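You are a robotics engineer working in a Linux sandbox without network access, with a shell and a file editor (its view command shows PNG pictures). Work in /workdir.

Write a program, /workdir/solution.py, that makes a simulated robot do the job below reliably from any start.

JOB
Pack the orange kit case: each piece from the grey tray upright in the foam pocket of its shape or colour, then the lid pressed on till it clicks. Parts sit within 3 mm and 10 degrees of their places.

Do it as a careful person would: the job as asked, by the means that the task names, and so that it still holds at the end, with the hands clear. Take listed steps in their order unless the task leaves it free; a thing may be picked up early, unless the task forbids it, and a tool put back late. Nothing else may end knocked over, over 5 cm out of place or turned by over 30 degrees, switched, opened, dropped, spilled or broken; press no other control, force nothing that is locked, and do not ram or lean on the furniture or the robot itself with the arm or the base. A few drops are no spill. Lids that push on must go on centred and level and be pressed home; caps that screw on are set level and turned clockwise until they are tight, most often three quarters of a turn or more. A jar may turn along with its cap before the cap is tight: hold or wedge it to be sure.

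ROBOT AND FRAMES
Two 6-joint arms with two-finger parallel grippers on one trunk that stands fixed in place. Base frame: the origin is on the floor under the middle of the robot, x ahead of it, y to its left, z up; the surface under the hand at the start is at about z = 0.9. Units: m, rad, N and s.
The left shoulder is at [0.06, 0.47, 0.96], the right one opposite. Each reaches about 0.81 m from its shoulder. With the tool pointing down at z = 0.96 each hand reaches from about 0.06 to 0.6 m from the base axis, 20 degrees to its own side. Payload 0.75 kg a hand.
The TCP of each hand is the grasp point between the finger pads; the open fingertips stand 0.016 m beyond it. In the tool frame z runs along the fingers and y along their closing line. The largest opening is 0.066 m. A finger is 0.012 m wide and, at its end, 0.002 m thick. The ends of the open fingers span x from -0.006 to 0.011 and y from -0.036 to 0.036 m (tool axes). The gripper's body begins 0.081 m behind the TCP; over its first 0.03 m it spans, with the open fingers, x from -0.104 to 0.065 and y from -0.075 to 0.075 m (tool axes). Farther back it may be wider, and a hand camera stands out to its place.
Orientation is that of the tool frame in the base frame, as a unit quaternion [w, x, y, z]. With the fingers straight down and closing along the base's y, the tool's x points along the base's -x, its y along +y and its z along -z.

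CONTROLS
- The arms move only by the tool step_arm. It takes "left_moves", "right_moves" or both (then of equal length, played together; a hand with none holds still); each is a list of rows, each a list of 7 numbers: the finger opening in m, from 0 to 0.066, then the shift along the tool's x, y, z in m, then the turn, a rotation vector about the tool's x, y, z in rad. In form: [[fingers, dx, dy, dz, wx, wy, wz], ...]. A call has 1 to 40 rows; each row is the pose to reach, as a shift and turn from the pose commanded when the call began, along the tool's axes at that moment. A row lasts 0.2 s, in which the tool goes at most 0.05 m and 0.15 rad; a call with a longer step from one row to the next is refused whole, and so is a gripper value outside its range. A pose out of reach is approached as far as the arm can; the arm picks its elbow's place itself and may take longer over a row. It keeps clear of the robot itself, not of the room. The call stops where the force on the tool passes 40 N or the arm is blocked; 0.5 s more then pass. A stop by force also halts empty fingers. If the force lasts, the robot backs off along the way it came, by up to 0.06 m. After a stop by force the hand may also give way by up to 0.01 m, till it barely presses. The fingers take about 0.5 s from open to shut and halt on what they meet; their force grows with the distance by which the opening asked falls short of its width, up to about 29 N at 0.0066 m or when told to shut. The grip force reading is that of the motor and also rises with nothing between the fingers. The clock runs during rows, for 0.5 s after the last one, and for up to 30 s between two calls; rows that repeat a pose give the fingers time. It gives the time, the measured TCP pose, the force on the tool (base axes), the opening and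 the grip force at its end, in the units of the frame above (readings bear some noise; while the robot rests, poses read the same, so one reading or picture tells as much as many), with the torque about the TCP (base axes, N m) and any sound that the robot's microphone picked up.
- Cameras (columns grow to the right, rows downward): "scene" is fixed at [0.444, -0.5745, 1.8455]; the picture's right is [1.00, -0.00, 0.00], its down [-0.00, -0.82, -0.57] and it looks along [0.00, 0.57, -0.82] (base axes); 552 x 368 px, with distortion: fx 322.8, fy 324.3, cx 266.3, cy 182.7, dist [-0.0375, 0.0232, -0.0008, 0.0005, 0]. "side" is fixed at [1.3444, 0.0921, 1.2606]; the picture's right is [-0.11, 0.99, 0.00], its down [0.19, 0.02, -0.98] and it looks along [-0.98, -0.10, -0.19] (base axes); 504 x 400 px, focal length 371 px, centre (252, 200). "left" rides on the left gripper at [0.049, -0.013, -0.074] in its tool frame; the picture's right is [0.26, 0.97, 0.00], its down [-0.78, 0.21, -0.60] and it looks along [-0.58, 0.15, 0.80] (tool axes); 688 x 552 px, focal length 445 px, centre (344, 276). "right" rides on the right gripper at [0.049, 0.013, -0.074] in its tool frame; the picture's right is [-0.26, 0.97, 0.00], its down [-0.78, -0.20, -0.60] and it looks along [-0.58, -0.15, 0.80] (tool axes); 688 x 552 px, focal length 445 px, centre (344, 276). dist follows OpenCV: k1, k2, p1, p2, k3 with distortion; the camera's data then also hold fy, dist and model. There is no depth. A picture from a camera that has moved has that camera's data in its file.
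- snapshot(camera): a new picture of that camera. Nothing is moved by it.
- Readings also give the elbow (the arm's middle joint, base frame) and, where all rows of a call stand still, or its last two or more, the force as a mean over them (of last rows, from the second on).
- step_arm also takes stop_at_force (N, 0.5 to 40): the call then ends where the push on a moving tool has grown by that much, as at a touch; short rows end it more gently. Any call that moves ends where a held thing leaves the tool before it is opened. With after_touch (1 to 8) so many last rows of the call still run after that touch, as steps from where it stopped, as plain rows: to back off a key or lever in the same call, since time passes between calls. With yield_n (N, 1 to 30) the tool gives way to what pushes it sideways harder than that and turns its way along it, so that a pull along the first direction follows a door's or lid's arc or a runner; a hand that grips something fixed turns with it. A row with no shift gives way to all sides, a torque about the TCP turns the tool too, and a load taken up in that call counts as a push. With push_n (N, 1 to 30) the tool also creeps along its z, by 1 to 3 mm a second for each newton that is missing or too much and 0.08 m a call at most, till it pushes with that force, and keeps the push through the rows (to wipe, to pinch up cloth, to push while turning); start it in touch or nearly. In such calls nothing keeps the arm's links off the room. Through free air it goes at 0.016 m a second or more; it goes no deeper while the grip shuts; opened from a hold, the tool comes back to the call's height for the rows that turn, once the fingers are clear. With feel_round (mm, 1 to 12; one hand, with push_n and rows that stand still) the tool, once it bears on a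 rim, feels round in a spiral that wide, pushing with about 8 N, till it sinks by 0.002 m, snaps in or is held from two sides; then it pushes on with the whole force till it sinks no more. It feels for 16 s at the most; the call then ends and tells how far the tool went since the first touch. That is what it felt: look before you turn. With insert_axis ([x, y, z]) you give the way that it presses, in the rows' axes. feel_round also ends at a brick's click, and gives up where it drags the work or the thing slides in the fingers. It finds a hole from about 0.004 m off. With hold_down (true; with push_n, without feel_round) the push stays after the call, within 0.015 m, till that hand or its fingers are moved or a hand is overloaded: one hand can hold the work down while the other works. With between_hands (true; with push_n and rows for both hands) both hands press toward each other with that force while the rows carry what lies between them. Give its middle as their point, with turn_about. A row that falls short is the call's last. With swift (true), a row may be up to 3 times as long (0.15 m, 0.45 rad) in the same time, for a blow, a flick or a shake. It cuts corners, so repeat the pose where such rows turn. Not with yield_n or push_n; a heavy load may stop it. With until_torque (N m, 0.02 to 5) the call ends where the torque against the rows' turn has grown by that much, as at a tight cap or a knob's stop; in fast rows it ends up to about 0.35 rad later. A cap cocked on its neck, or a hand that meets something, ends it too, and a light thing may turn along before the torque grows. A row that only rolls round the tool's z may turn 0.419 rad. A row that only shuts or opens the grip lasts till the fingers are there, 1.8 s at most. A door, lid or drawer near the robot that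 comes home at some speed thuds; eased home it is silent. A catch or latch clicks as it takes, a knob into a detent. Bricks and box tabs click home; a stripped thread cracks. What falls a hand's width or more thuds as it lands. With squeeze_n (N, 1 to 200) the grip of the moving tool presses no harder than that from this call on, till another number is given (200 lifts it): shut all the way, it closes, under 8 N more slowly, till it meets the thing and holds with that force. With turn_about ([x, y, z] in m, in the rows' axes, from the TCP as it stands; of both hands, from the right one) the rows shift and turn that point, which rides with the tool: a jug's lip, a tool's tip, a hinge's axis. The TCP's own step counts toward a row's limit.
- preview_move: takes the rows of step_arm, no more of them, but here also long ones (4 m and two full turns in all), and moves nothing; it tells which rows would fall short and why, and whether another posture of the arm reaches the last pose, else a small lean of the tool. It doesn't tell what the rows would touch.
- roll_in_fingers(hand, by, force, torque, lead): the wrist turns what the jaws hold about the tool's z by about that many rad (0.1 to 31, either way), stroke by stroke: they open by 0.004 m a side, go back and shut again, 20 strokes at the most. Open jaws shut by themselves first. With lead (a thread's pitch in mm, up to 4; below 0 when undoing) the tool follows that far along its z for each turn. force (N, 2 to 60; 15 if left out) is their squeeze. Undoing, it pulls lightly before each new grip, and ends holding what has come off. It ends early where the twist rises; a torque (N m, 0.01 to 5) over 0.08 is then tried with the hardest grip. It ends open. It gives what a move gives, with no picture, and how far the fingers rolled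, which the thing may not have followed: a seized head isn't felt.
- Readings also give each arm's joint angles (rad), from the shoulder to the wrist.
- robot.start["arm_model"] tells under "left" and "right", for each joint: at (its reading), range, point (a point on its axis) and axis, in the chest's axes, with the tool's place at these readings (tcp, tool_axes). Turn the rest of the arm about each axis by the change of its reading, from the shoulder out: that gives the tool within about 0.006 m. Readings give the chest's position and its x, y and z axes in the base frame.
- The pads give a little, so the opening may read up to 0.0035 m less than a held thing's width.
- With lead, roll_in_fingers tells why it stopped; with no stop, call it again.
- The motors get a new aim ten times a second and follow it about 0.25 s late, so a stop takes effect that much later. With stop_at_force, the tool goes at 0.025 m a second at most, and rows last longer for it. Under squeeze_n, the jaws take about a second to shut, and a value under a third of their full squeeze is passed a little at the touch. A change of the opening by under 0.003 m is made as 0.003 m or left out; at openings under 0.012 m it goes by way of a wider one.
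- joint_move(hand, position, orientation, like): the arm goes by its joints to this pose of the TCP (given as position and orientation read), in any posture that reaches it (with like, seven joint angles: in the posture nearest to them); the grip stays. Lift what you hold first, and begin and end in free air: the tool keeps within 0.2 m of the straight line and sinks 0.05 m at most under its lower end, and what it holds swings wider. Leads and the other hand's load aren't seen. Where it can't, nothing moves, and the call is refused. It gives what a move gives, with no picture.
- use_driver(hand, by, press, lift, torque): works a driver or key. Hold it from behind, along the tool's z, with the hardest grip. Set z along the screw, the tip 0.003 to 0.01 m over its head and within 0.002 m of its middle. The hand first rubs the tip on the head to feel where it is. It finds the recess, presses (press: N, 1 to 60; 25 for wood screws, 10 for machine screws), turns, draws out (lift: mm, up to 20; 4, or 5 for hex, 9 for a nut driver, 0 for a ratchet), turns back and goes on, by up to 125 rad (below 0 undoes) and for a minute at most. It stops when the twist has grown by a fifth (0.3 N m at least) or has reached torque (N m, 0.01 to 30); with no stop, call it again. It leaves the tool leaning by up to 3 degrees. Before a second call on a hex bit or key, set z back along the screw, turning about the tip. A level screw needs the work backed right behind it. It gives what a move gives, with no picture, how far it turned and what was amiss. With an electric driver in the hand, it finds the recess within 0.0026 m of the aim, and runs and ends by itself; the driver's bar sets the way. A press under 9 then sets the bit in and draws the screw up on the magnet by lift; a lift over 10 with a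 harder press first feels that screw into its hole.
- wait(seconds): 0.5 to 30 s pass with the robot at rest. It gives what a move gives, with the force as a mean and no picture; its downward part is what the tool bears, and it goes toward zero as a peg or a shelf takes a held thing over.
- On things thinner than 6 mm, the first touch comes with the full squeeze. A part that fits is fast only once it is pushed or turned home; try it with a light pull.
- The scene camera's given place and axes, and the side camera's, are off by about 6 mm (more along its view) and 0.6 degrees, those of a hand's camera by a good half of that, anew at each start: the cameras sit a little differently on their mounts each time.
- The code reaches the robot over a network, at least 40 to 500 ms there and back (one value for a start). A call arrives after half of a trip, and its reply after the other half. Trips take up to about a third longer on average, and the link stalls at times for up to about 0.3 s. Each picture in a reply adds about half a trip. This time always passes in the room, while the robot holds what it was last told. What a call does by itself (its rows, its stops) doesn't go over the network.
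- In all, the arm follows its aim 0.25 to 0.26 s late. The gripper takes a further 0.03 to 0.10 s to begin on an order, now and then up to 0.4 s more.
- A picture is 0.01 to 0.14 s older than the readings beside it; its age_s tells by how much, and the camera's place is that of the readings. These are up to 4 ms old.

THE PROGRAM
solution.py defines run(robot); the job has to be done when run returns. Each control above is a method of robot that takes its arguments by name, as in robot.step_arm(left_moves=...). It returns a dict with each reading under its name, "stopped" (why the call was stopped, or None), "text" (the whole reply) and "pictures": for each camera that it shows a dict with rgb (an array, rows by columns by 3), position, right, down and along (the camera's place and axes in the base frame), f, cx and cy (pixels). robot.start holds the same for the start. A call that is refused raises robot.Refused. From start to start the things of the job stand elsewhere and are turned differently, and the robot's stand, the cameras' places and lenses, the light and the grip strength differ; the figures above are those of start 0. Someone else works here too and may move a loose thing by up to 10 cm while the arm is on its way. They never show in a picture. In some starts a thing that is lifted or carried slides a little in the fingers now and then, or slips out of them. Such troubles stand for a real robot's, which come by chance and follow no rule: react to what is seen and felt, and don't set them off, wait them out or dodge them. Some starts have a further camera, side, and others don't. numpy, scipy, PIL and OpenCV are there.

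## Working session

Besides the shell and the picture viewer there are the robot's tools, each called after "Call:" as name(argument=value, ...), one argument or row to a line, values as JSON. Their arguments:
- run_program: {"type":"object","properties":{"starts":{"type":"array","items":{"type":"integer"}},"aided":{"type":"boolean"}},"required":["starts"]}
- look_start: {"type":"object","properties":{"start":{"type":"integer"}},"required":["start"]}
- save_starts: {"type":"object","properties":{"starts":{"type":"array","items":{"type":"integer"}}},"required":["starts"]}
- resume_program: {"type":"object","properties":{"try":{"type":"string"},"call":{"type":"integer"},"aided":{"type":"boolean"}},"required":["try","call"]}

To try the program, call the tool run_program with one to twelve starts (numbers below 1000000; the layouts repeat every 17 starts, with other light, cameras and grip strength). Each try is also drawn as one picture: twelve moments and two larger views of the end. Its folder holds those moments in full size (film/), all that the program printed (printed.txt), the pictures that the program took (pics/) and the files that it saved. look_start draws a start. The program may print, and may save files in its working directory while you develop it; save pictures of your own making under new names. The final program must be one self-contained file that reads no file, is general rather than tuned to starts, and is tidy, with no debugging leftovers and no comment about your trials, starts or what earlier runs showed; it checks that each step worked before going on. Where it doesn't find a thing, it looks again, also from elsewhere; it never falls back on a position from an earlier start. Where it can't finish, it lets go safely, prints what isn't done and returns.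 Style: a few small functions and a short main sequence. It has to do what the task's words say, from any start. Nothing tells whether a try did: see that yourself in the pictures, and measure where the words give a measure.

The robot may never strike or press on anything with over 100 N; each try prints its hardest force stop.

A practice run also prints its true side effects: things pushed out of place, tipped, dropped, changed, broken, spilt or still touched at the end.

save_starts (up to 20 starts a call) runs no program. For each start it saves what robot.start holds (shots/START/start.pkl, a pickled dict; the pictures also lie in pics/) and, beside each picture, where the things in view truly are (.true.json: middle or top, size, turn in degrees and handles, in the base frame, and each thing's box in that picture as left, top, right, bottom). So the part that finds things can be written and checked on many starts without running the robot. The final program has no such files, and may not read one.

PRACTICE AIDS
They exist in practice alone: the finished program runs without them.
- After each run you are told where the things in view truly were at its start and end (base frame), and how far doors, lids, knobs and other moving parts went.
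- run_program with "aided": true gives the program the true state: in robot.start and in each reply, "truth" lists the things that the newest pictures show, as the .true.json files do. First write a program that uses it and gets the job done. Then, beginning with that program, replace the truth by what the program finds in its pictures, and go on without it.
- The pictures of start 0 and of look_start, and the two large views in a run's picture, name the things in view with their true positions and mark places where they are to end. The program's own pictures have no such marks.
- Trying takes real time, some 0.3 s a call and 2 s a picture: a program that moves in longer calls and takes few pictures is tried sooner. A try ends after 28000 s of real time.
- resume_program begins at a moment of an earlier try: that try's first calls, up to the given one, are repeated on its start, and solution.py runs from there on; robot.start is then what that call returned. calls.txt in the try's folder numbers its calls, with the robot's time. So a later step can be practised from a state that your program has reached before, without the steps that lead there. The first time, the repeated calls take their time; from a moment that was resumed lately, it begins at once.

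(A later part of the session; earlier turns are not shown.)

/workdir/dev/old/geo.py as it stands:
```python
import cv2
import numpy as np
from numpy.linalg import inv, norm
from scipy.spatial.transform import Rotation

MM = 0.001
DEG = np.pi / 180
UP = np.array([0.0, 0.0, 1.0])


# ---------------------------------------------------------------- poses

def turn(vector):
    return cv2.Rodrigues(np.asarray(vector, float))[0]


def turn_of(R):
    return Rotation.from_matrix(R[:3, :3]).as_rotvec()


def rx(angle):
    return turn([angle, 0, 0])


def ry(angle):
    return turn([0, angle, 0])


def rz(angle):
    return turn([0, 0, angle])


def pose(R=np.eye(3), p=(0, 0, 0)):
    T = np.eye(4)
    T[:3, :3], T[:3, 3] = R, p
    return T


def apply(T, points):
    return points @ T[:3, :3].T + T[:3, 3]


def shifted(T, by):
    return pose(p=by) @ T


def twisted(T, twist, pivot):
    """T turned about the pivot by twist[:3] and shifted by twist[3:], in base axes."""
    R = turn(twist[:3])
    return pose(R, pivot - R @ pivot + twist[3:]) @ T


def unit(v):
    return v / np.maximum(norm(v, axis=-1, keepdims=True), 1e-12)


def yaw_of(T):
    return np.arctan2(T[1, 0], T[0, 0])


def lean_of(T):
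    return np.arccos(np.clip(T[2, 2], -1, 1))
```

View /workdir/v/a.png

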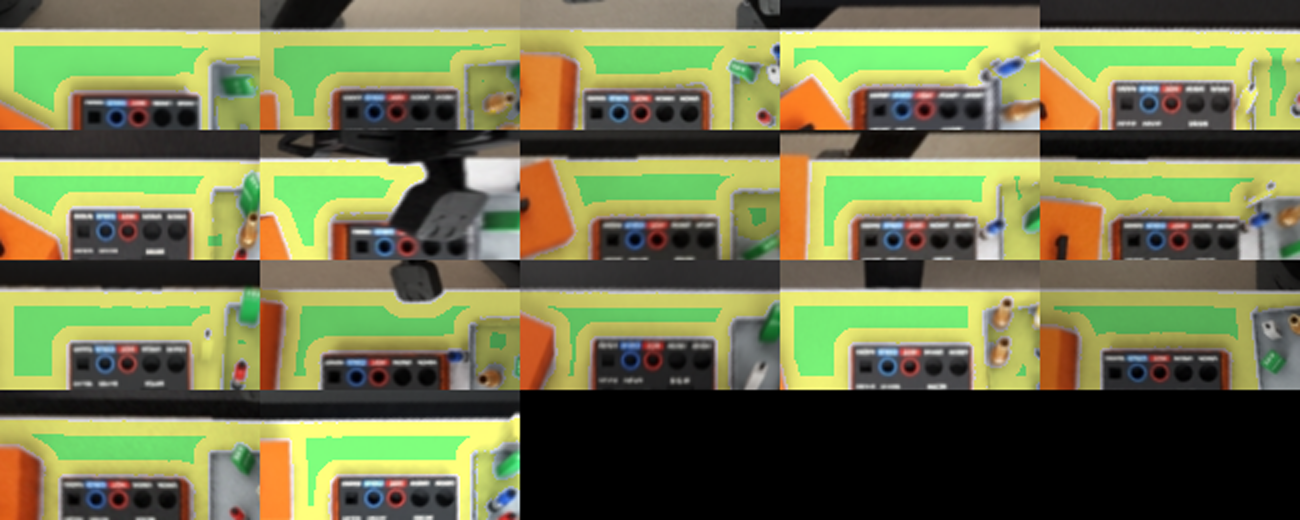

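```bash
cd /workdir; wc -l src/*.py; cat src/geo.py src/shape.py src/things.py
```

```text
  210 src/arm.py
  120 src/bench.py
   62 src/calib.py
   61 src/find.py
   77 src/geo.py
   33 src/handle.py
   76 src/plan.py
  175 src/see.py
   97 src/shape.py
   73 src/things.py
  984 total
import copy
from collections import namedtuple

import cv2
import numpy as np
from numpy.linalg import inv, norm
from scipy.optimize import least_squares
from scipy.spatial.transform import Rotation

MM = 0.001
DEG = np.pi / 180
UP = np.array([0.0, 0.0, 1.0])
TABLE = 0.9


# ---------------------------------------------------------------- poses

def turn(vector):
    return cv2.Rodrigues(np.asarray(vector, float))[0]


def turn_of(R):
    return Rotation.from_matrix(R[:3, :3]).as_rotvec()


def rx(angle):
    return turn([angle, 0, 0])


def ry(angle):
    return turn([0, angle, 0])


def rz(angle):
    return turn([0, 0, angle])


def pose(R=np.eye(3), p=(0, 0, 0)):
    T = np.eye(4)
    T[:3, :3], T[:3, 3] = R, p
    return T


def apply(T, points):
    return points @ T[:3, :3].T + T[:3, 3]


def shifted(T, by):
    return pose(p=by) @ T


def twisted(T, twist, pivot):
    """T turned about the pivot by twist[:3] and shifted by twist[3:], in base axes."""
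    R = turn(twist[:3])
    return pose(R, pivot - R @ pivot + twist[3:]) @ T


def twist_between(A, B, pivot):
    """The twist about the pivot that takes A to B."""
    D = B @ inv(A)
    return np.r_[turn_of(D), apply(D, pivot) - pivot]


def unit(v):
    return v / np.maximum(norm(v, axis=-1, keepdims=True), 1e-12)


def yaw_of(T):
    return np.arctan2(T[1, 0], T[0, 0])


def lean_of(T):
    return np.arccos(np.clip(T[2, 2], -1, 1))


def levelled(T, height=None):
    return pose(rz(yaw_of(T)), [T[0, 3], T[1, 3], T[2, 3] if height is None else height])
from geo import *
# ---------------------------------------------------------------- shapes

COLOURS = ["red", "blue", "green", "yellow", "brass", "orange", "black", "foam", "white", "grey"]


def outline(size, at=(0, 0), inset=0.0):
    """Corners of a circle (one number: its diameter) or of a rectangle, in mm."""
    if np.isscalar(size):
        a = np.arange(32) * np.pi / 16
        return np.c_[np.cos(a), np.sin(a)] * (size / 2 - inset) * 1.003 + at
    return np.array([[1, 1], [-1, 1], [-1, -1], [1, -1]]) * (np.array(size) / 2 - inset) + at


class Solid:
    """A convex prism between two polygons (mm), grown by a bevel; flat ones are mere marks."""

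    def __init__(self, colour, foot, top, bevel=0.0):
        self.colour, self.bevel = colour, bevel * MM
        self.foot, self.top = foot * MM, top * MM
        self.flat = np.allclose(foot, top)
        along = np.roll(self.top, -1, 0) - self.top
        self.cap = unit(np.cross(along[0], along[1]))
        self.sides = unit(np.cross(along, self.cap if self.flat else self.top - self.foot))
        self.normals = np.vstack([self.sides, self.cap, -self.cap])
        self.corners = np.vstack([self.foot, self.top])
        self.offsets = (self.corners @ self.normals.T).max(0) + 0.55 * self.bevel

    def edges(self, spacing):
        """Rows of point, direction, both faces' normals, sharpness, bevel and colour along the edges."""
        rows, n = [], len(self.top)
        for i in range(n):
            side = self.sides[i]
            lines = [(self.top[i], self.top[(i + 1) % n], self.cap, side, True)]
            if not self.flat:
                lines += [(self.foot[i], self.foot[(i + 1) % n], -self.cap, side, True),
                          (self.foot[i], self.top[i], self.sides[i - 1], side, n < 8)]
            for a, b, one, other, sharp in lines:
                count = int(norm(b - a) / spacing + 0.7071) or 1
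                rest = [*unit(b - a), *one, *other, -1 if self.flat else sharp, self.bevel, COLOURS.index(self.colour)]
                rows += [[*(a + (b - a) * (k + 0.5) / count), *rest] for k in range(count)]
        return rows


def prism(colour, size, z0, z1=None, at=(0, 0), bevel=0.0, top=None, axes=np.eye(3)):
    ends = [(size, z0 + bevel), (top or size, z0 if z1 is None else z1 - bevel)]
    foot, head = (np.insert(outline(s, at, bevel), 2, z, axis=1) @ axes.T for s, z in ends)
    return Solid(colour, foot, head, bevel)


class Shape:
    """What a thing looks like: solids in its own frame, whose origin is the middle of its foot."""

    def __init__(self, solids, spacing=1.5):
        self.solids = [s for s in solids if not s.flat]
        self.edges = np.array([row for s in solids for row in s.edges(spacing * MM)])
        self.corners = np.vstack([s.corners for s in self.solids])
        self.centre = (self.corners.min(0) + self.corners.max(0)) / 2
        self.radius = norm(self.corners - self.centre, axis=1).max() + 2 * MM

    def contour(self, eye):
        """Points on the edges that an eye sees, their outward normals, colours, and which are creases."""
        e = self.edges
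        ray = unit(e[:, :3] - eye)
        one, other = (ray * e[:, 6:9]).sum(1) < 0, (ray * e[:, 9:12]).sum(1) < 0
        crease = one & other & (e[:, 12] > 0)
        keep = np.where(e[:, 12] < 0, one, (one != other) | crease)
        e, ray, crease = e[keep], ray[keep], crease[keep]
        middle = unit(e[:, 6:9] * (e[:, 12:13] >= 0) + e[:, 9:12])
        out = unit(np.cross(e[:, 3:6], ray))
        out *= np.where((out * middle).sum(1) < 0, -1, 1)[:, None]
        points = e[:, :3] + e[:, 13:14] * np.where(crease[:, None], middle, out)
        seen = ~self.hides(eye, points)
        return points[seen], out[seen], e[seen, 14].astype(int), crease[seen]

    def hides(self, eye, points, grow=-0.3 * MM):
        """Which points lie behind or inside this shape, seen from the eye."""
        hidden = np.zeros(len(points), bool)
        near = np.flatnonzero(norm(np.cross(unit(points - eye), self.centre - eye), axis=1) < self.radius)
        for solid in self.solids if len(near) else ():
            rate = (points[near] - eye) @ solid.normals.T
            t = (solid.offsets + grow - solid.normals @ eye) / np.where(rate == 0, 1e-12, rate)
            enter, leave = np.where(rate < 0, t, 0).max(1), np.where(rate >= 0, t, 1).min(1)
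            hidden[near] |= enter < np.minimum(leave, 1)
        return hidden

    def distance(self, points):
        """How far points in the shape's frame are from it, its solids taken as boxes and cylinders."""
        nearest = np.full(len(points), np.inf)
        for solid in self.solids:
            low, high = solid.corners.min(0) - solid.bevel, solid.corners.max(0) + solid.bevel
            off = abs(points - (low + high) / 2)
            if len(solid.top) > 4 and solid.cap[2] > 0.9:
                off[:, :2] = norm(off[:, :2], axis=1, keepdims=True) * [1, 0]
            off -= (high - low) / 2
            nearest = np.minimum(nearest, norm(np.maximum(off, 0), axis=1) + np.minimum(off.max(1), 0))
        return nearest
from shape import *
# ---------------------------------------------------------------- the kit (sizes in mm)

FOAM_TOP, POCKET_FLOOR, LID_SEAT = 30, 10, 24
STANDING, ON_END, ON_SIDE, UPSIDE_DOWN = np.eye(3), ry(90 * DEG), rx(90 * DEG), rx(180 * DEG)
LYING = [ry(lean * DEG) for lean in (90, 72, 106)]


class Kind:
    """A sort of thing.

    folds: how often it looks alike in a full turn (24 for round things); rests: how it may lie;
    marks: patches that give it away, as colour, place and size; grips: yaw, width and place.
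    """

    def __init__(self, name, solids, folds, rests, marks, grips=(), spacing=1.5):
        self.name, self.shape, self.folds = name, Shape(solids, spacing), folds
        self.rests, self.marks, self.grips = rests, marks, grips

    def resting(self, rest, yaw, floor):
        low = min((s.corners @ rest[2]).min() - s.bevel for s in self.shape.solids)
        return pose(rz(yaw) @ rest, [0, 0, floor - low])


def transmitter(name, colour):
    solids = [prism("black", 23, 0, 12.6, bevel=1), prism("grey", 24, 11.6, 25, bevel=0.7),
              prism(colour, 20.8, 24, 46.5, bevel=1.5), prism("black", 11.7, 45.5, 52, bevel=1)]
    return Kind(name, solids, 24, [STANDING] + LYING, [(colour, (0, 0, 36), 22)], [(0, 21, (0, 0, 36))])


def case_solids():
    def patch(colour, size, x, y):
        return prism(colour, size, FOAM_TOP, at=(x, y))

    half = np.array([[56, -14], [56, 14], [26, 14], [26, 21], [-26, 21], [-26, 14]])
    cross = np.insert(np.vstack([half, -half]) + [-48, 38], 2, FOAM_TOP, axis=1)
    return [prism("orange", (236, 150), 0, LID_SEAT, bevel=1), prism("foam", (228, 142), 23, FOAM_TOP, bevel=0.4),
            patch("black", 35.8, -90, -30), patch("black", 35.8, -42, -30), patch("black", (24, 24), 90, -30),
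            patch("red", 34.2, 4, -30), patch("foam", 27.7, 4, -30), patch("red", (40.2, 11.2), 4, -58),
            patch("blue", 34.2, 47, -30), patch("foam", 27.7, 47, -30), patch("blue", (40.2, 11.2), 47, -58),
            Solid("black", cross, cross), patch("black", (38, 22), 42, 38), patch("black", 30.8, 90, 38)]


def meter_solids():
    def tube(colour, diameter, x0, x1, bevel):
        return prism(colour, diameter, x0, x1, at=(-13, 0), bevel=bevel, axes=ry(90 * DEG))

    return [prism("black", (49.5, 39.5), 0, 46, bevel=1.5), prism("white", (38, 18), 46, at=(0, 4)),
            tube("brass", 22, -42.5, 42.5, 0), tube("blue", 26, 42.5, 55, 1), tube("blue", 26, -55, -42.5, 1)]


CASE = Kind("case", case_solids(), 1, [STANDING],
            [("red", (4, -50, 30), 27), ("blue", (47, -50, 30), 27), ("foam", (0, 0, 30), 180)], spacing=2.5)
LID = Kind("lid", [prism("orange", (236, 150), 0, 46, bevel=0.5), prism("black", (89.6, 13.6), 60, 72, bevel=2),
                   *(prism("black", (12, 13.8), 46, 61, at=(x, 0), bevel=0.5) for x in (-39, 39))],
           2, [STANDING], [("black", (0, 0, 64), 42), ("orange", (0, 0, 40), 200)],
           [(0, 14, (x, 0, 65)) for x in (0, -10, -20)], spacing=3)
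METER = Kind("meter", meter_solids(), 2, [STANDING, ON_SIDE, ON_SIDE.T, UPSIDE_DOWN],
             [("blue", (49, 0, 13), 20), ("blue", (-49, 0, 13), 20)], [(0, 40, (0, 0, 35)), (90, 50, (0, 0, 38))])
BATTERY = Kind("battery", [prism("green", (36, 20), 0, 50, bevel=1.5)], 2, [STANDING, ON_SIDE, ON_END],
               [("green", (0, 0, 25), 38)], [(0, 20, (0, 0, 37)), (90, 36, (0, 0, 37))])
BOTTLE = Kind("sealant", [prism("yellow", 29, 0, 35.6, bevel=1), prism("white", 29.4, 9, 26.7),
                          prism("yellow", 28, 35.1, 42, top=16), prism("white", 16, 41, 52, bevel=1)],
              24, [STANDING] + LYING, [("yellow", (0, 0, 35), 22)], [(0, 29, (0, 0, 29))])
RADIO = Kind("radio", [prism("white", (22, 22), 0, 45, bevel=1.5), prism("black", 8, 44, 53, bevel=1)],
             4, [STANDING] + LYING, [("black", (0, 0, 49), 9), ("white", (0, 0, 23), 32)], [(0, 22, (0, 0, 35))])
UNION = Kind("union", [prism("brass", 34.2, 0, 14.5, bevel=1), prism("brass", 25.8, 12.5, 16.5, bevel=0.7),
                       prism("brass", 20.6, 14.5, 46, bevel=0.5), prism("black", 15, 46)],
             24, [STANDING] + LYING, [("brass", (0, 0, 18), 34)], [(0, 21, (0, 0, 35))])
HOT, COLD = transmitter("hot transmitter", "red"), transmitter("cold transmitter", "blue")

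POCKETS = [(METER, -48, 38), (BATTERY, 42, 38), (BOTTLE, 90, 38),
           (HOT, 4, -30), (COLD, 47, -30), (RADIO, 90, -30), (UNION, -42, -30), (UNION, -90, -30)]
```

```bash
cd /workdir; cat src/see.py src/find.py
```

```text
from things import *
# ---------------------------------------------------------------- seeing

Match = namedtuple("Match", "T quality count information")


def step(x, low, high):
    return np.clip((x - low) / (high - low), 0, 1)


def colour_maps(rgb):
    """How well each pixel agrees with each of COLOURS, from 0 to 1."""
    hue, saturation, value = cv2.split(cv2.cvtColor(rgb, cv2.COLOR_RGB2HSV))
    saturation *= value / (value + 12)
    vivid, pale = step(saturation, 0.3, 0.48), step(saturation, 0.36, 0.2)

    def near(centre, width):
        return step(abs((hue - centre + 180) % 360 - 180), width + 7, width)

    return [near(0, 9) * vivid, near(218, 16) * vivid, near(138, 18) * vivid, near(50, 7) * vivid,
            near(31, 11) * step(saturation, 0.2, 0.36), near(19, 8) * step(saturation, 0.45, 0.6),
            step(value, 110, 50) * step(saturation, 0.5, 0.3), step(value, 130, 85) * step(saturation, 0.5, 0.3),
            pale * step(value, 70, 120), pale * step(value, 30, 60)]


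def balanced(rgb):
    """The picture with the cast of its bright, pale parts taken out."""
    some = rgb[::4, ::4].reshape(-1, 3)
    high, low = some.max(1), some.min(1)
    pale = some[(high < 252) & (low > 110) & (high - low < 0.2 * high)]
    if len(pale) < 200:
        return rgb
    white = np.median(pale[pale.sum(1) >= np.percentile(pale.sum(1), 60)], axis=0)
    return rgb * (white.mean() / white)


def sample(image, at):
    flat = at.astype(np.float32).reshape(-1, at.shape[-2], 2)
    values = cv2.remap(image, flat, None, cv2.INTER_LINEAR, borderMode=cv2.BORDER_REPLICATE)
    return values.reshape(at.shape[:-1] + image.shape[2:])


class View:
    """One picture, with the camera's pose T and a mask of the pixels that the fingers leave free."""

    def __init__(self, picture):
        self.f, self.centre = picture["f"], np.array([picture["cx"], picture["cy"]]) - 0.5
        axes = np.c_[picture["right"], picture["down"], picture["along"]]
        self.T = pose(Rotation.from_matrix(axes).as_matrix(), picture["position"])
        self.picture, rgb = picture, picture["rgb"]
        if "dist" in picture:
            K = np.array([[self.f, 0, self.centre[0]], [0, self.f, self.centre[1]], [0, 0, 1]])
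            lens = K.copy()
            lens[1, 1] = picture.get("fy", self.f)
            rgb = cv2.undistort(rgb, lens, np.asarray(picture["dist"], float), None, K)
        rgb = balanced(rgb.astype(np.float32))
        self.blurred = {s: cv2.GaussianBlur(rgb, (0, 0), 0.7 * s) for s in (1, 2, 4)}
        self.colours = (255 * np.array(colour_maps(self.blurred[1]))).astype(np.uint8)
        self.free = np.zeros(rgb.shape[:2], np.uint8)
        self.free[3:-3, 3:-3] = 1

    def placed(self, T):
        """The same picture, taken as seen from the camera pose T."""
        view = copy.copy(self)
        view.T = T
        return view

    def pixels(self, points):
        local = apply(inv(self.T), points)
        return local[..., :2] / np.maximum(local[..., 2:], 0.004) * self.f + self.centre

    def point_at(self, pixel, height):
        ray = self.T[:3, :3] @ np.append((pixel - self.centre) / self.f, 1)
        return self.T[:3, 3] + ray * (height - self.T[2, 3]) / min(ray[2], -0.01)

    def is_free(self, pixels):
        inside = np.clip(pixels + 0.5, 0, np.array(self.free.shape[::-1]) - 1).astype(int)
        return self.free[inside[..., 1], inside[..., 0]] > 0

    def cover(self, corners, margin):
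        hull = cv2.convexHull(self.pixels(corners).astype(np.int32))
        cv2.fillConvexPoly(self.free, hull, 0)
        cv2.polylines(self.free, [hull], True, 0, 2 * margin)

    def contour(self, shape, T, others=()):
        """The visible edge points of a shape at pose T: places, pixels, pixel normals, colours, creases."""
        eye = self.T[:3, 3]
        points, out, colour, crease = shape.contour(apply(inv(T), eye))
        points, out = apply(T, points), out @ T[:3, :3].T
        pixels = self.pixels(points)
        seen = self.is_free(pixels)
        for other, at in others:
            back, grow = inv(at), 0.8 * MM if other.radius < 0.1 else -0.8 * MM
            seen[seen] = ~other.hides(apply(back, eye), apply(back, points[seen]), grow)
        normals = unit((out @ self.T[:3, :3])[:, :2])
        return points[seen], pixels[seen], normals[seen], colour[seen], crease[seen]

    def edge_strength(self, at, normals, colour, crease, scale):
        """The contrast across edges at these pixels, and how well the colours beside them agree."""
        image, across = self.blurred[scale], normals[:, None] * scale
        change = sample(image, at + 0.7 * across) - sample(image, at - 0.7 * across)
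        dark = ((colour == COLOURS.index("black")) | (colour == COLOURS.index("foam"))) & ~crease
        contrast = np.where(dark[:, None], np.maximum(change.sum(-1), 0) / 3 ** 0.5, norm(change, axis=-1))
        layers = self.colours.reshape(-1, self.free.shape[1])
        at = np.clip(at, 0, np.array(self.free.shape[::-1]) - 1) + (colour[:, None] * [0, len(self.free)])[:, None]
        across = normals[:, None] * (1.5 + scale)
        inside, outside = sample(layers, at - across) / 255, sample(layers, at + across) / 255
        vivid = (colour < COLOURS.index("black")) & ~crease
        return contrast, inside * (1 - 0.8 * outside * vivid[:, None])


def edge_score(contrast, agreement):
    return contrast / (contrast + 10) * (0.15 + 0.85 * agreement)


def best_shift(view, contour, reach, scale):
    """The shift in the picture, within reach, at which a contour matches best, and its score."""
    _, pixels, normals, colour, crease = (x[::len(contour[0]) // 100 + 1] for x in contour)
    line = np.arange(-(reach // scale), reach // scale + 1) * scale
    shifts = np.stack(np.meshgrid(line, line), -1).reshape(-1, 2)
    at = pixels[:, None] + shifts
    scores = edge_score(*view.edge_strength(at, normals, colour, crease, scale))
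    score = np.where(view.is_free(at), scores, 0.2).mean(0) * (1 - 0.1 * (shifts ** 2).sum(1) / reach ** 2)
    return shifts[score.argmax()], score.max()


def nearest_edges(view, contour, reach, scale):
    """For each contour point: how far along its normal the edge lies, and how sure that is."""
    _, pixels, normals, colour, crease = contour
    line = np.arange(-reach, reach + 0.1, scale / 2)
    at = pixels[:, None] + normals[:, None] * line[:, None]
    contrast, agreement = view.edge_strength(at, normals, colour, crease, scale)
    left, middle, right = contrast[:, :-2], contrast[:, 1:-1], contrast[:, 2:]
    score = edge_score(middle, agreement[:, 1:-1]) * (middle >= left) * (middle > right) * view.is_free(at[:, 1:-1])
    best = np.arange(len(at)), (score * (1 - 0.5 * (line[1:-1] / reach) ** 2)).argmax(1)
    vertex = (right - left)[best] / np.maximum((2 * middle - left - right)[best], 1e-6) / 2
    return line[1:-1][best[1]] + np.clip(vertex, -0.5, 0.5) * scale / 2, score[best]


def edge_rows(view, contour, pivot, reach, scale):
    """For each contour point: how it moves with a twist, how far it is off, how sure that is, its weight."""
    points, _, normals, _, crease = contour
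    if reach > 12:
        offset, sure = normals @ best_shift(view, contour, reach, scale)[0], np.full(len(points), 0.5)
    else:
        offset, sure = nearest_edges(view, contour, reach, scale)
    local = apply(inv(view.T), points)
    slope = np.c_[normals, -(normals * local[:, :2]).sum(1) / local[:, 2]] * view.f / local[:, 2:] @ view.T[:3, :3].T
    return np.c_[np.cross(points - pivot, slope), slope, offset, sure, np.where(crease, 0.3, 1)]


def fit(views, shape, start, spread, others=(), reach=0, pivot=None):
    """Move a shape from a start pose until its edges lie on those in the views.

    spread: how far off the start may be, as a twist about the pivot; reach: the same in pixels.
    """
    pivot = apply(start, shape.centre) if pivot is None else pivot
    twist, T, prior = np.zeros(6), start, np.diag(np.asarray(spread, float) ** -2.0)
    coarse = [(reach, 2 if reach < 30 else 4)] * (reach > 12) + [(12, 2)] * (reach > 6)
    for width, scale in coarse + [(6, 2), (5, 1), (3.5, 1), (2.5, 1), (2.5, 1)]:
        contours = [(view, view.contour(shape, T, others)) for view in views]
        rows = [edge_rows(view, c, pivot + twist[3:], width, scale) for view, c in contours if len(c[0]) >= 12]
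        if not rows:
            return Match(start, 0.0, 0, prior)
        rows = np.vstack(rows)
        J, (offset, sure, worth) = rows[:, :6], rows[:, 6:].T
        change, tolerance = np.zeros(6), 0.35 * width
        for _ in range(4):
            weight = sure * worth / (tolerance ** 2 + (offset - J @ change) ** 2)
            information = J.T * weight @ J + prior
            change = np.linalg.solve(information, J.T * weight @ offset - prior @ twist)
        twist += change
        T = twisted(start, twist, pivot)
    support = sure / (1 + ((offset - J @ change) / 1.5) ** 4)
    return Match(T, np.average(support, weights=worth), len(J), information)
from see import *
# ---------------------------------------------------------------- spotting

def on_bench(point):
    return 0.15 < point[0] < 0.82 and abs(point[1]) < 0.68


def blobs(view, colour, size, height):
    """Middles of the patches of a colour that are about that large, if they lie at that height."""
    mask = cv2.morphologyEx((view.colours[COLOURS.index(colour)] > 127) * view.free, cv2.MORPH_OPEN, np.ones((2, 2)))
    _, _, stats, middles = cv2.connectedComponentsWithStats(mask)
    for area, middle in zip(stats[1:, cv2.CC_STAT_AREA], middles[1:]):
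        if area > 5 and on_bench(point := view.point_at(middle, height)):
            expected = size * view.f / norm(point - view.T[:3, 3])
            if 0.45 < area ** 0.5 / expected < 1.6:
                yield middle


def guesses(view, kind, rest, pixel, place, floor):
    """Poses of a kind in one way of resting, turned all round, that have a place of it at this pixel."""
    round_and_upright = kind.folds == 24 and rest is STANDING
    span = 360 // kind.folds if rest is STANDING and kind is not METER else 360
    for yaw in [0] if round_and_upright else range(0, span, 10 if kind.shape.radius > 0.1 else 20):
        T = kind.resting(rest, yaw * DEG, floor)
        point = apply(T, place)
        yield shifted(T, view.point_at(pixel, point[2]) - point)


def spot(view, kind, rests, floor, others=()):
    """The matches of a kind of thing in a view, the best first."""
    shape, matches = kind.shape, []
    for colour, place, size in kind.marks:
        for pixel in blobs(view, colour, size * MM, floor + 0.03):
            ranked = []
            for T in (T for rest in rests for T in guesses(view, kind, rest, pixel, np.array(place) * MM, floor)):
                contour, away = view.contour(shape, T, others), norm(T[:3, 3] - view.T[:3, 3])
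                if len(contour[0]) > 40:
                    reach = int(np.clip(0.3 * shape.radius * view.f / away, 6, 48))
                    shift, score = best_shift(view, contour, reach, 2 if reach < 18 else 4)
                    centre = apply(T, shape.centre)
                    ranked.append((score, shifted(T, view.point_at(view.pixels(centre) + shift, centre[2]) - centre)))
            for score, T in sorted(ranked, key=lambda r: -r[0])[:3]:
                lean = 0.02 if T[2, 2] > 0.99 else 0.1
                if score > 0.2:
                    matches.append(fit([view], shape, T, [lean, lean, 0.2, 0.01, 0.01, 0.002], others, 8))
    return sorted(matches, key=lambda m: -m.quality)


def bare_table(view, case):
    """Points of the table on the robot's side of the case, each with the radius of bare table round it."""
    cell = 0.004
    x, y = np.meshgrid(np.arange(-0.26, 0, cell), np.arange(-0.26, 0.26, cell), indexing="ij")
    points = np.stack([x + case[0, 3], y + case[1, 3], np.full(x.shape, TABLE)], -1)
    pixels = view.pixels(points)
    light = np.log(sample(view.blurred[1], pixels).min(-1) + 10)
    smooth = np.hypot(*np.gradient(light)) < 0.1
    bare = smooth & view.is_free(pixels) & (light > np.percentile(light, 85) - 0.6)
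    _, patches = cv2.connectedComponents(np.pad(bare, 1).astype(np.uint8), connectivity=4)
    beside = patches[1:-1, 1:-1][(abs(x + 0.11) < 0.02) & (abs(y) < 0.1)]
    radius = cv2.distanceTransform(((patches > 0) & (patches == np.bincount(beside).argmax())).astype(np.uint8), cv2.DIST_L2, 5)
    return points.reshape(-1, 3), radius[1:-1, 1:-1].ravel() * cell
```

```bash
cd /workdir; cat src/arm.py src/calib.py
```

```text
from find import *
# ---------------------------------------------------------------- the arms

SHOULDERS = {"left": np.array([0.06, 0.47, 0.96]), "right": np.array([0.06, -0.47, 0.96])}
UPPER_ARM, CRANK, FOREARM, HAND = np.hypot(0.06, 0.3), np.arctan2(0.06, 0.3), 0.3, 0.1997
JOINT_LOW = np.array([-2.2, -1.5, 0.42, -2.2, 0.3, -2.95])
JOINT_HIGH = np.array([2.2, 1.19, 2.8, 2.2, 2.05, 2.95])
OPEN, FINGERTIP = 0.066, np.array([0.003, 0, 0.016])
CLEAR = TABLE + 0.09


def forward(q):
    """The tool's pose from the shoulder at these six joint angles."""
    upper = rz(q[0]) @ ry(q[1])
    fore = upper @ ry(q[2] - np.pi / 2)
    R = fore @ rx(q[3]) @ ry(q[4]) @ rx(q[5]) @ ry(np.pi / 2)
    return pose(R, upper @ [0.06, 0, 0.3] + FOREARM * fore[:, 0] + HAND * R[:, 2])


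def inverse(T):
    """The joint angles for one or many poses from the shoulder; the elbow is straight where they are too far."""
    wrist = T[..., :3, 3] - HAND * T[..., :3, 2]
    swing, out = np.arctan2(wrist[..., 1], wrist[..., 0]), norm(wrist[..., :2], axis=-1)
    bend = np.arccos(np.clip(((wrist ** 2).sum(-1) - UPPER_ARM ** 2 - FOREARM ** 2) / (2 * UPPER_ARM * FOREARM), -1, 1))
    lift = np.arctan2(out, wrist[..., 2]) - np.arctan2(FOREARM * np.sin(bend), UPPER_ARM + FOREARM * np.cos(bend))
    fore = Rotation.from_euler("ZY", np.c_[np.ravel(swing), np.ravel(lift + bend - np.pi / 2)])
    M = fore.inv().as_matrix().reshape(T[..., :3, :3].shape) @ T[..., :3, :3] @ ry(-np.pi / 2)
    return np.stack([swing, lift - CRANK, bend + CRANK, np.arctan2(M[..., 1, 0], -M[..., 2, 0]),
                     np.arccos(np.clip(M[..., 0, 0], -1, 1)), np.arctan2(M[..., 0, 1], M[..., 0, 2])], -1)


def slack(q):
    return np.minimum(q - JOINT_LOW, JOINT_HIGH - q).min(-1)


def pointing(yaw, tilt, roll=0):
    """The tool's axes with the fingers down, then tilted away toward the yaw (all in degrees)."""
    return rz(yaw * DEG) @ ry(-tilt * DEG) @ np.diag([-1.0, 1, -1]) @ rz(roll * DEG)


def between(A, B, stride, swing):
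    """Poses from A to B on a straight line, no farther apart than a stride and a swing."""
    shift, rotation = (B - A)[:3, 3], turn_of(inv(A) @ B)
    count = int(max(norm(shift) / stride, norm(rotation) / swing)) + 1
    return [pose(A[:3, :3] @ turn(rotation * s), A[:3, 3] + shift * s) for s in np.linspace(0, 1, count + 1)]


def finger_section(opening, side, z):
    """The four corners of a finger (mm) at a place along the tool's z."""
    stations = [-81, -50, -42, -36, -30, 16]
    x0, x1, thick = (np.interp(z, stations, x) for x in
                     ([-19, -15, -13.5, -12.3, -11.1, -1.7], [28, 30, 27, 20, 18.4, 8.3], [36, 30, 30, 21, 18.8, 0.8]))
    y0, y1 = sorted([side * opening / 2 / MM, side * (opening / 2 / MM + thick)])
    return np.array([[x1, y1, z], [x0, y1, z], [x0, y0, z], [x1, y0, z]])


def gripper_points(opening):
    """Points on the gripper's outside, in the tool's frame; the fingertips come first."""
    fingers = [finger_section(opening, side, z) for z in (16, 6, -5, -17, -30, -42, -55, -68) for side in (1, -1)]
    rail = [(x, y, z) for x in (-25, 30) for y in range(-75, 76, 25) for z in (-81, -111)]
    ends = [(x, y, z) for x, z in ((50, -66), (65, -78), (65, -105), (-55, -81), (-80, -83), (-104, -98), (-104, -130))
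            for y in (-26, -9, 9, 26)]
    wrist = [(x, y, z) for x in (-35, 35) for y in (-35, 35) for z in (-150, -200)]
    return np.vstack(fingers + [rail, ends, wrist]) * MM


def finger_shape(opening):
    shape = Shape([Solid("black", finger_section(opening, s, -30), finger_section(opening, s, 16)) for s in (1, -1)], 1)
    shape.edges = shape.edges[shape.edges[:, 2] > -29 * MM]
    return shape


class Arm:
    """One arm. It takes and gives true poses, and makes up for its joints' errors, sag and friction."""

    def __init__(self, robot, side):
        self.robot, self.side, self.shoulder = robot, side, SHOULDERS[side]
        self.errors = np.zeros(15)  # joint offsets, the shoulder's shift, the camera's twist on its mount
        self.sag, self.friction = np.array([0, 15, 10, 0, 3, 0]) * 1e-3, np.array([5, 12, 12, 4, 6, 5]) * 1e-3
        self.opening, self.load = OPEN, np.zeros((0, 3))
        self.note(robot.start, lost=True)
        self.mount = inv(shifted(forward(self.q), self.shoulder)) @ View(robot.start["pictures"][side]).T
        self.home = self.tool

    def note(self, reply, lost=False):
        w, x, y, z = reply[self.side + "_orientation"]
        self.q = inverse(pose(Rotation.from_quat([x, y, z, w]).as_matrix(), reply[self.side + "_position"] - self.shoulder))
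        self.width, self.force = reply[self.side + "_gripper_width"], np.array(reply[self.side + "_ft_force"])
        self.reply = reply
        if lost or reply.get("stopped"):
            self.aim, self.lost = forward(self.q - self.sag), True

    def tool_at(self, q):
        return shifted(forward(q + self.errors[:6]), self.shoulder + self.errors[6:9])

    def joints_for(self, T):
        return inverse(shifted(T, -self.shoulder - self.errors[6:9])) - self.errors[:6]

    @property
    def tool(self):
        return self.tool_at(self.q)

    @property
    def camera(self):
        """The camera's true pose in the tool's frame."""
        return twisted(self.mount, self.errors[9:], FINGERTIP)

    def snapshot(self):
        view = View(self.robot.snapshot(camera=self.side)["pictures"][self.side])
        view.q = inverse(shifted(view.T @ inv(self.mount), -self.shoulder))
        view.T = self.camera
        for side in (1, -1):
            for ends in ((16, -36), (-38, -68)):
                view.cover(np.vstack([finger_section(self.width, side, z) for z in ends]) * MM, 9)
        view.T = self.tool_at(view.q) @ self.camera
        return view

    def play(self, aims, **options):
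        """Command these poses one after the other; False if the robot stopped short."""
        aims = [T for A, B in zip([self.aim] + aims, aims) for T in between(A, B, 0.045, 0.14)[1:]]
        while aims:
            steps = [inv(self.aim) @ T for T in aims[:40]]
            count = next((k for k, D in enumerate(steps) if norm(turn_of(D)) > 2.8), len(steps))
            rows = [[float(x) for x in (self.opening, *D[:3, 3], *turn_of(D))] for D in steps[:count]]
            self.aim, aims = aims[count - 1], aims[count:]
            self.note(self.robot.step_arm(**{self.side + "_moves": rows}, **options))
            if self.reply["stopped"]:
                return False
        return True

    def drive(self, legs, free=True, **options):
        """Follow legs of joint angles, leading each moving joint by its friction; learn from the miss in free air."""
        aims = []
        for leg in legs:
            for k, q in enumerate(leg):
                change = leg[min(k + 3, len(leg) - 1)] - leg[max(k - 3, 0)]
                way = np.sign(change) * (abs(change) > 0.0012)
                aims.append(forward(q - self.sag + way * self.friction))
            aims.append(aims[-1])
        before = self.q
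        done = self.play(aims, **options)
        if done and free:
            miss = np.clip(q - self.q, -0.03, 0.03)
            stuck = (way != 0) & (abs(self.q - before) < 0.0008)
            miss = np.where(stuck, way * np.maximum(abs(miss), 0.004), miss)
            self.sag -= miss * [0.6, 0.7, 0.7, 0.3, 0.4, 0.3]
            self.friction = np.clip(self.friction + 0.15 * way * miss, 0.002, 0.025)
        return done

    def leg(self, A, B, stride=0.03):
        return self.joints_for(np.array(between(A, B, stride, 0.1)))

    def move(self, T, stride=0.02, **options):
        """Go to a pose on a straight line."""
        return self.drive([self.leg(self.tool, T, stride)], **options)

    def miss(self, T, point=FINGERTIP):
        """How far the arm is from a pose, at a point of the tool; a degree counts as half a millimetre."""
        return max(norm(apply(self.tool, point) - apply(T, point)), norm(turn_of(inv(T) @ self.tool)) / DEG * 0.5 * MM)

    def settle(self, T, within, point=FINGERTIP, tries=5):
        for _ in range(tries):
            if self.miss(T, point) < within or not self.move(T):
                break
        return self.miss(T, point) < 2 * within

    def lowest(self, T):
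        return (np.vstack([gripper_points(self.opening), self.load]) @ T[..., 2, :3].T).min(0) + T[..., 2, 3]

    def raised(self, T):
        """The pose lifted clear of all things, and drawn in as far as that needs."""
        T = shifted(T, UP * max(CLEAR - self.lowest(T), 0))
        while self.joints_for(T)[2] < JOINT_LOW[2]:
            T = shifted(T, 0.004 * unit((self.shoulder - T[:3, 3]) * [1, 1, 0]))
        return T

    def find_aim(self):
        """Make the commanded pose a known one again, after a stop or a call that chose its own way."""
        x, y, z, w = Rotation.from_matrix(self.aim[:3, :3]).as_quat().tolist()
        like = np.insert(inverse(self.aim) * ([-1, 1, 1, -1, 1, -1] if self.side == "left" else 1), 2, 0)
        self.note(self.robot.joint_move(hand=self.side, position=(self.aim[:3, 3] + self.shoulder).tolist(),
                                        orientation=[w, x, y, z], like=like.tolist()))
        self.lost = False

    def travel(self, T):
        """Go to a pose by way of free air: up, over and down."""
        if self.lost:
            self.move(self.raised(shifted(self.tool, 0.01 * UP)), free=False)
            self.find_aim()
        start, end = self.raised(self.tool), self.raised(T)
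        a, b = self.joints_for(start), self.joints_for(end)
        count = int(max(norm(turn_of(inv(start) @ end)) / 0.12, abs(b - a)[:3].max() / 0.06, norm(b - a) / 0.16)) + 2
        over = self.joints_for(np.array([self.raised(self.tool_at(q)) for q in np.linspace(a, b, count)]))
        up, down = self.leg(self.tool, start, 0.025), self.leg(end, T, 0.025)
        return self.drive([leg for leg in (up, over, down) if leg is over or norm(leg[-1] - leg[0]) > 0.004])

    def grip(self, opening):
        self.opening = opening
        self.play([self.aim])

    def viewpoints(self, target, distance, floor=CLEAR):
        """Tool poses in reach, with their joint angles, at which the camera has the target between the fingers."""
        bearing = np.arctan2(*(target - self.shoulder)[1::-1]) / DEG
        place = apply(self.camera, distance * unit(np.array([0, -0.26, 1])))
        poses = np.array([pose(R, target - R @ place) for R in (
            pointing(bearing + yaw, tilt, roll) for yaw in (-60, -30, 0, 30, 60) for tilt in (-25, -10, 5, 20, 35, 50)
            for roll in (-150, -100, -60, -25, 0, 25, 60, 100, 150))])
        q, steepness = self.joints_for(poses), unit(poses[:, :3, :3] @ (self.camera[:3, 3] - place))[:, 2]
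        good = (slack(q) > 0.04) & (self.lowest(poses) > floor) & (steepness > 0.55)
        return poses[good], q[good]
from arm import *
# ---------------------------------------------------------------- calibration

ERROR_SPREAD = np.array([0.03] * 6 + [0.005] * 3 + [0.006] * 3 + [0.003] * 3)


def finger_shift(arm, views):
    """How far the camera sits off its mount, from where it sees the open fingers."""
    brightest = np.sort([view.picture["rgb"] for view in views], axis=0)[-1]
    view = View({**views[0].picture, "rgb": brightest}).placed(arm.mount)
    matches = [fit([view], finger_shape(OPEN), pose(p=[0, 0, z]), [1e-4] * 3 + [0.004] * 3, reach=44)
               for z in (-0.008, -0.004, 0, 0.004, 0.008)]
    return -max(matches, key=lambda m: m.quality).T[:3, 3]


def solve_errors(arm, sights, case, case_spread, shift=None):
    """Set the arm's errors, and give the case's pose, so that all sights of the case agree; also their scatter."""
    middle, spread = np.zeros(15), ERROR_SPREAD.copy()
    if shift is not None:
        middle[12:], spread[12:] = shift, 0.6 * MM

    def misses(x):
        arm.errors = middle + x[:15] * spread
        at = twisted(case, np.array([0, 0, 4 * x[15], x[16], x[17], 0]) * case_spread, case[:3, 3])
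        return at, np.ravel([weight @ twist_between(at, arm.tool_at(q) @ arm.camera @ seen, at[:3, 3])
                             for q, seen, weight in sights])

    at, left = misses(least_squares(lambda x: np.r_[misses(x)[1], x], np.zeros(18)).x)
    return at, np.sqrt(np.mean(left ** 2))


def sight_case(view, case, sure):
    """The case in a view from an arm whose errors are not yet known."""
    loose = [0.04] * 3 + [0.01] * 3
    match = fit([view], CASE.shape, case, loose, reach=20 if sure else 60, pivot=view.T[:3, 3])
    if match.quality < 0.55:
        match = max([match] + spot(view, CASE, CASE.rests, TABLE), key=lambda m: m.quality)
    return fit([view], CASE.shape, match.T, loose, reach=12)


def calibrate(arm, case, case_spread):
    """Look at the case in very different postures and work out the arm's errors. Gives the case's pose, or None."""
    poses, joints = (np.concatenate(x) for x in zip(*(
        arm.viewpoints(apply(case, CASE.shape.centre), distance, CLEAR + 0.04) for distance in (0.24, 0.32))))
    chosen = [norm(joints - np.median(joints, axis=0), axis=1).argmin()]
    while len(chosen) < 6:
        chosen.append(norm((joints[:, None] - joints[chosen]) * [3, 2, 2, 1, 2, 0.7], axis=2).min(1).argmax())
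    sights, views, at = [], [], case
    while chosen:
        chosen.sort(key=lambda k: -norm(joints[k] - arm.q))
        arm.travel(poses[chosen.pop()])
        views.append(view := arm.snapshot())
        match = sight_case(view, at, len(sights) > 2)
        if match.quality > 0.55 and match.count > 120:
            scatter = inv(match.information) + np.diag([0.0007] * 3 + [0.0002] * 3) ** 2
            sights.append((view.q, inv(view.T) @ match.T, np.linalg.cholesky(inv(scatter)).T))
            at, _ = solve_errors(arm, sights, case, case_spread)
    if len(sights) < 4:
        return None
    at, scatter = solve_errors(arm, sights, case, case_spread, finger_shift(arm, views))
    print("DBG calibrate", arm.side, len(sights), round(scatter, 2), arm.errors[:6] / DEG, arm.errors[6:9] / MM, arm.errors[9:12] / DEG, arm.errors[12:] / MM, finger_shift(arm, views) / MM, at[:2, 3] / MM)
    return at if scatter < 2.5 else None
```

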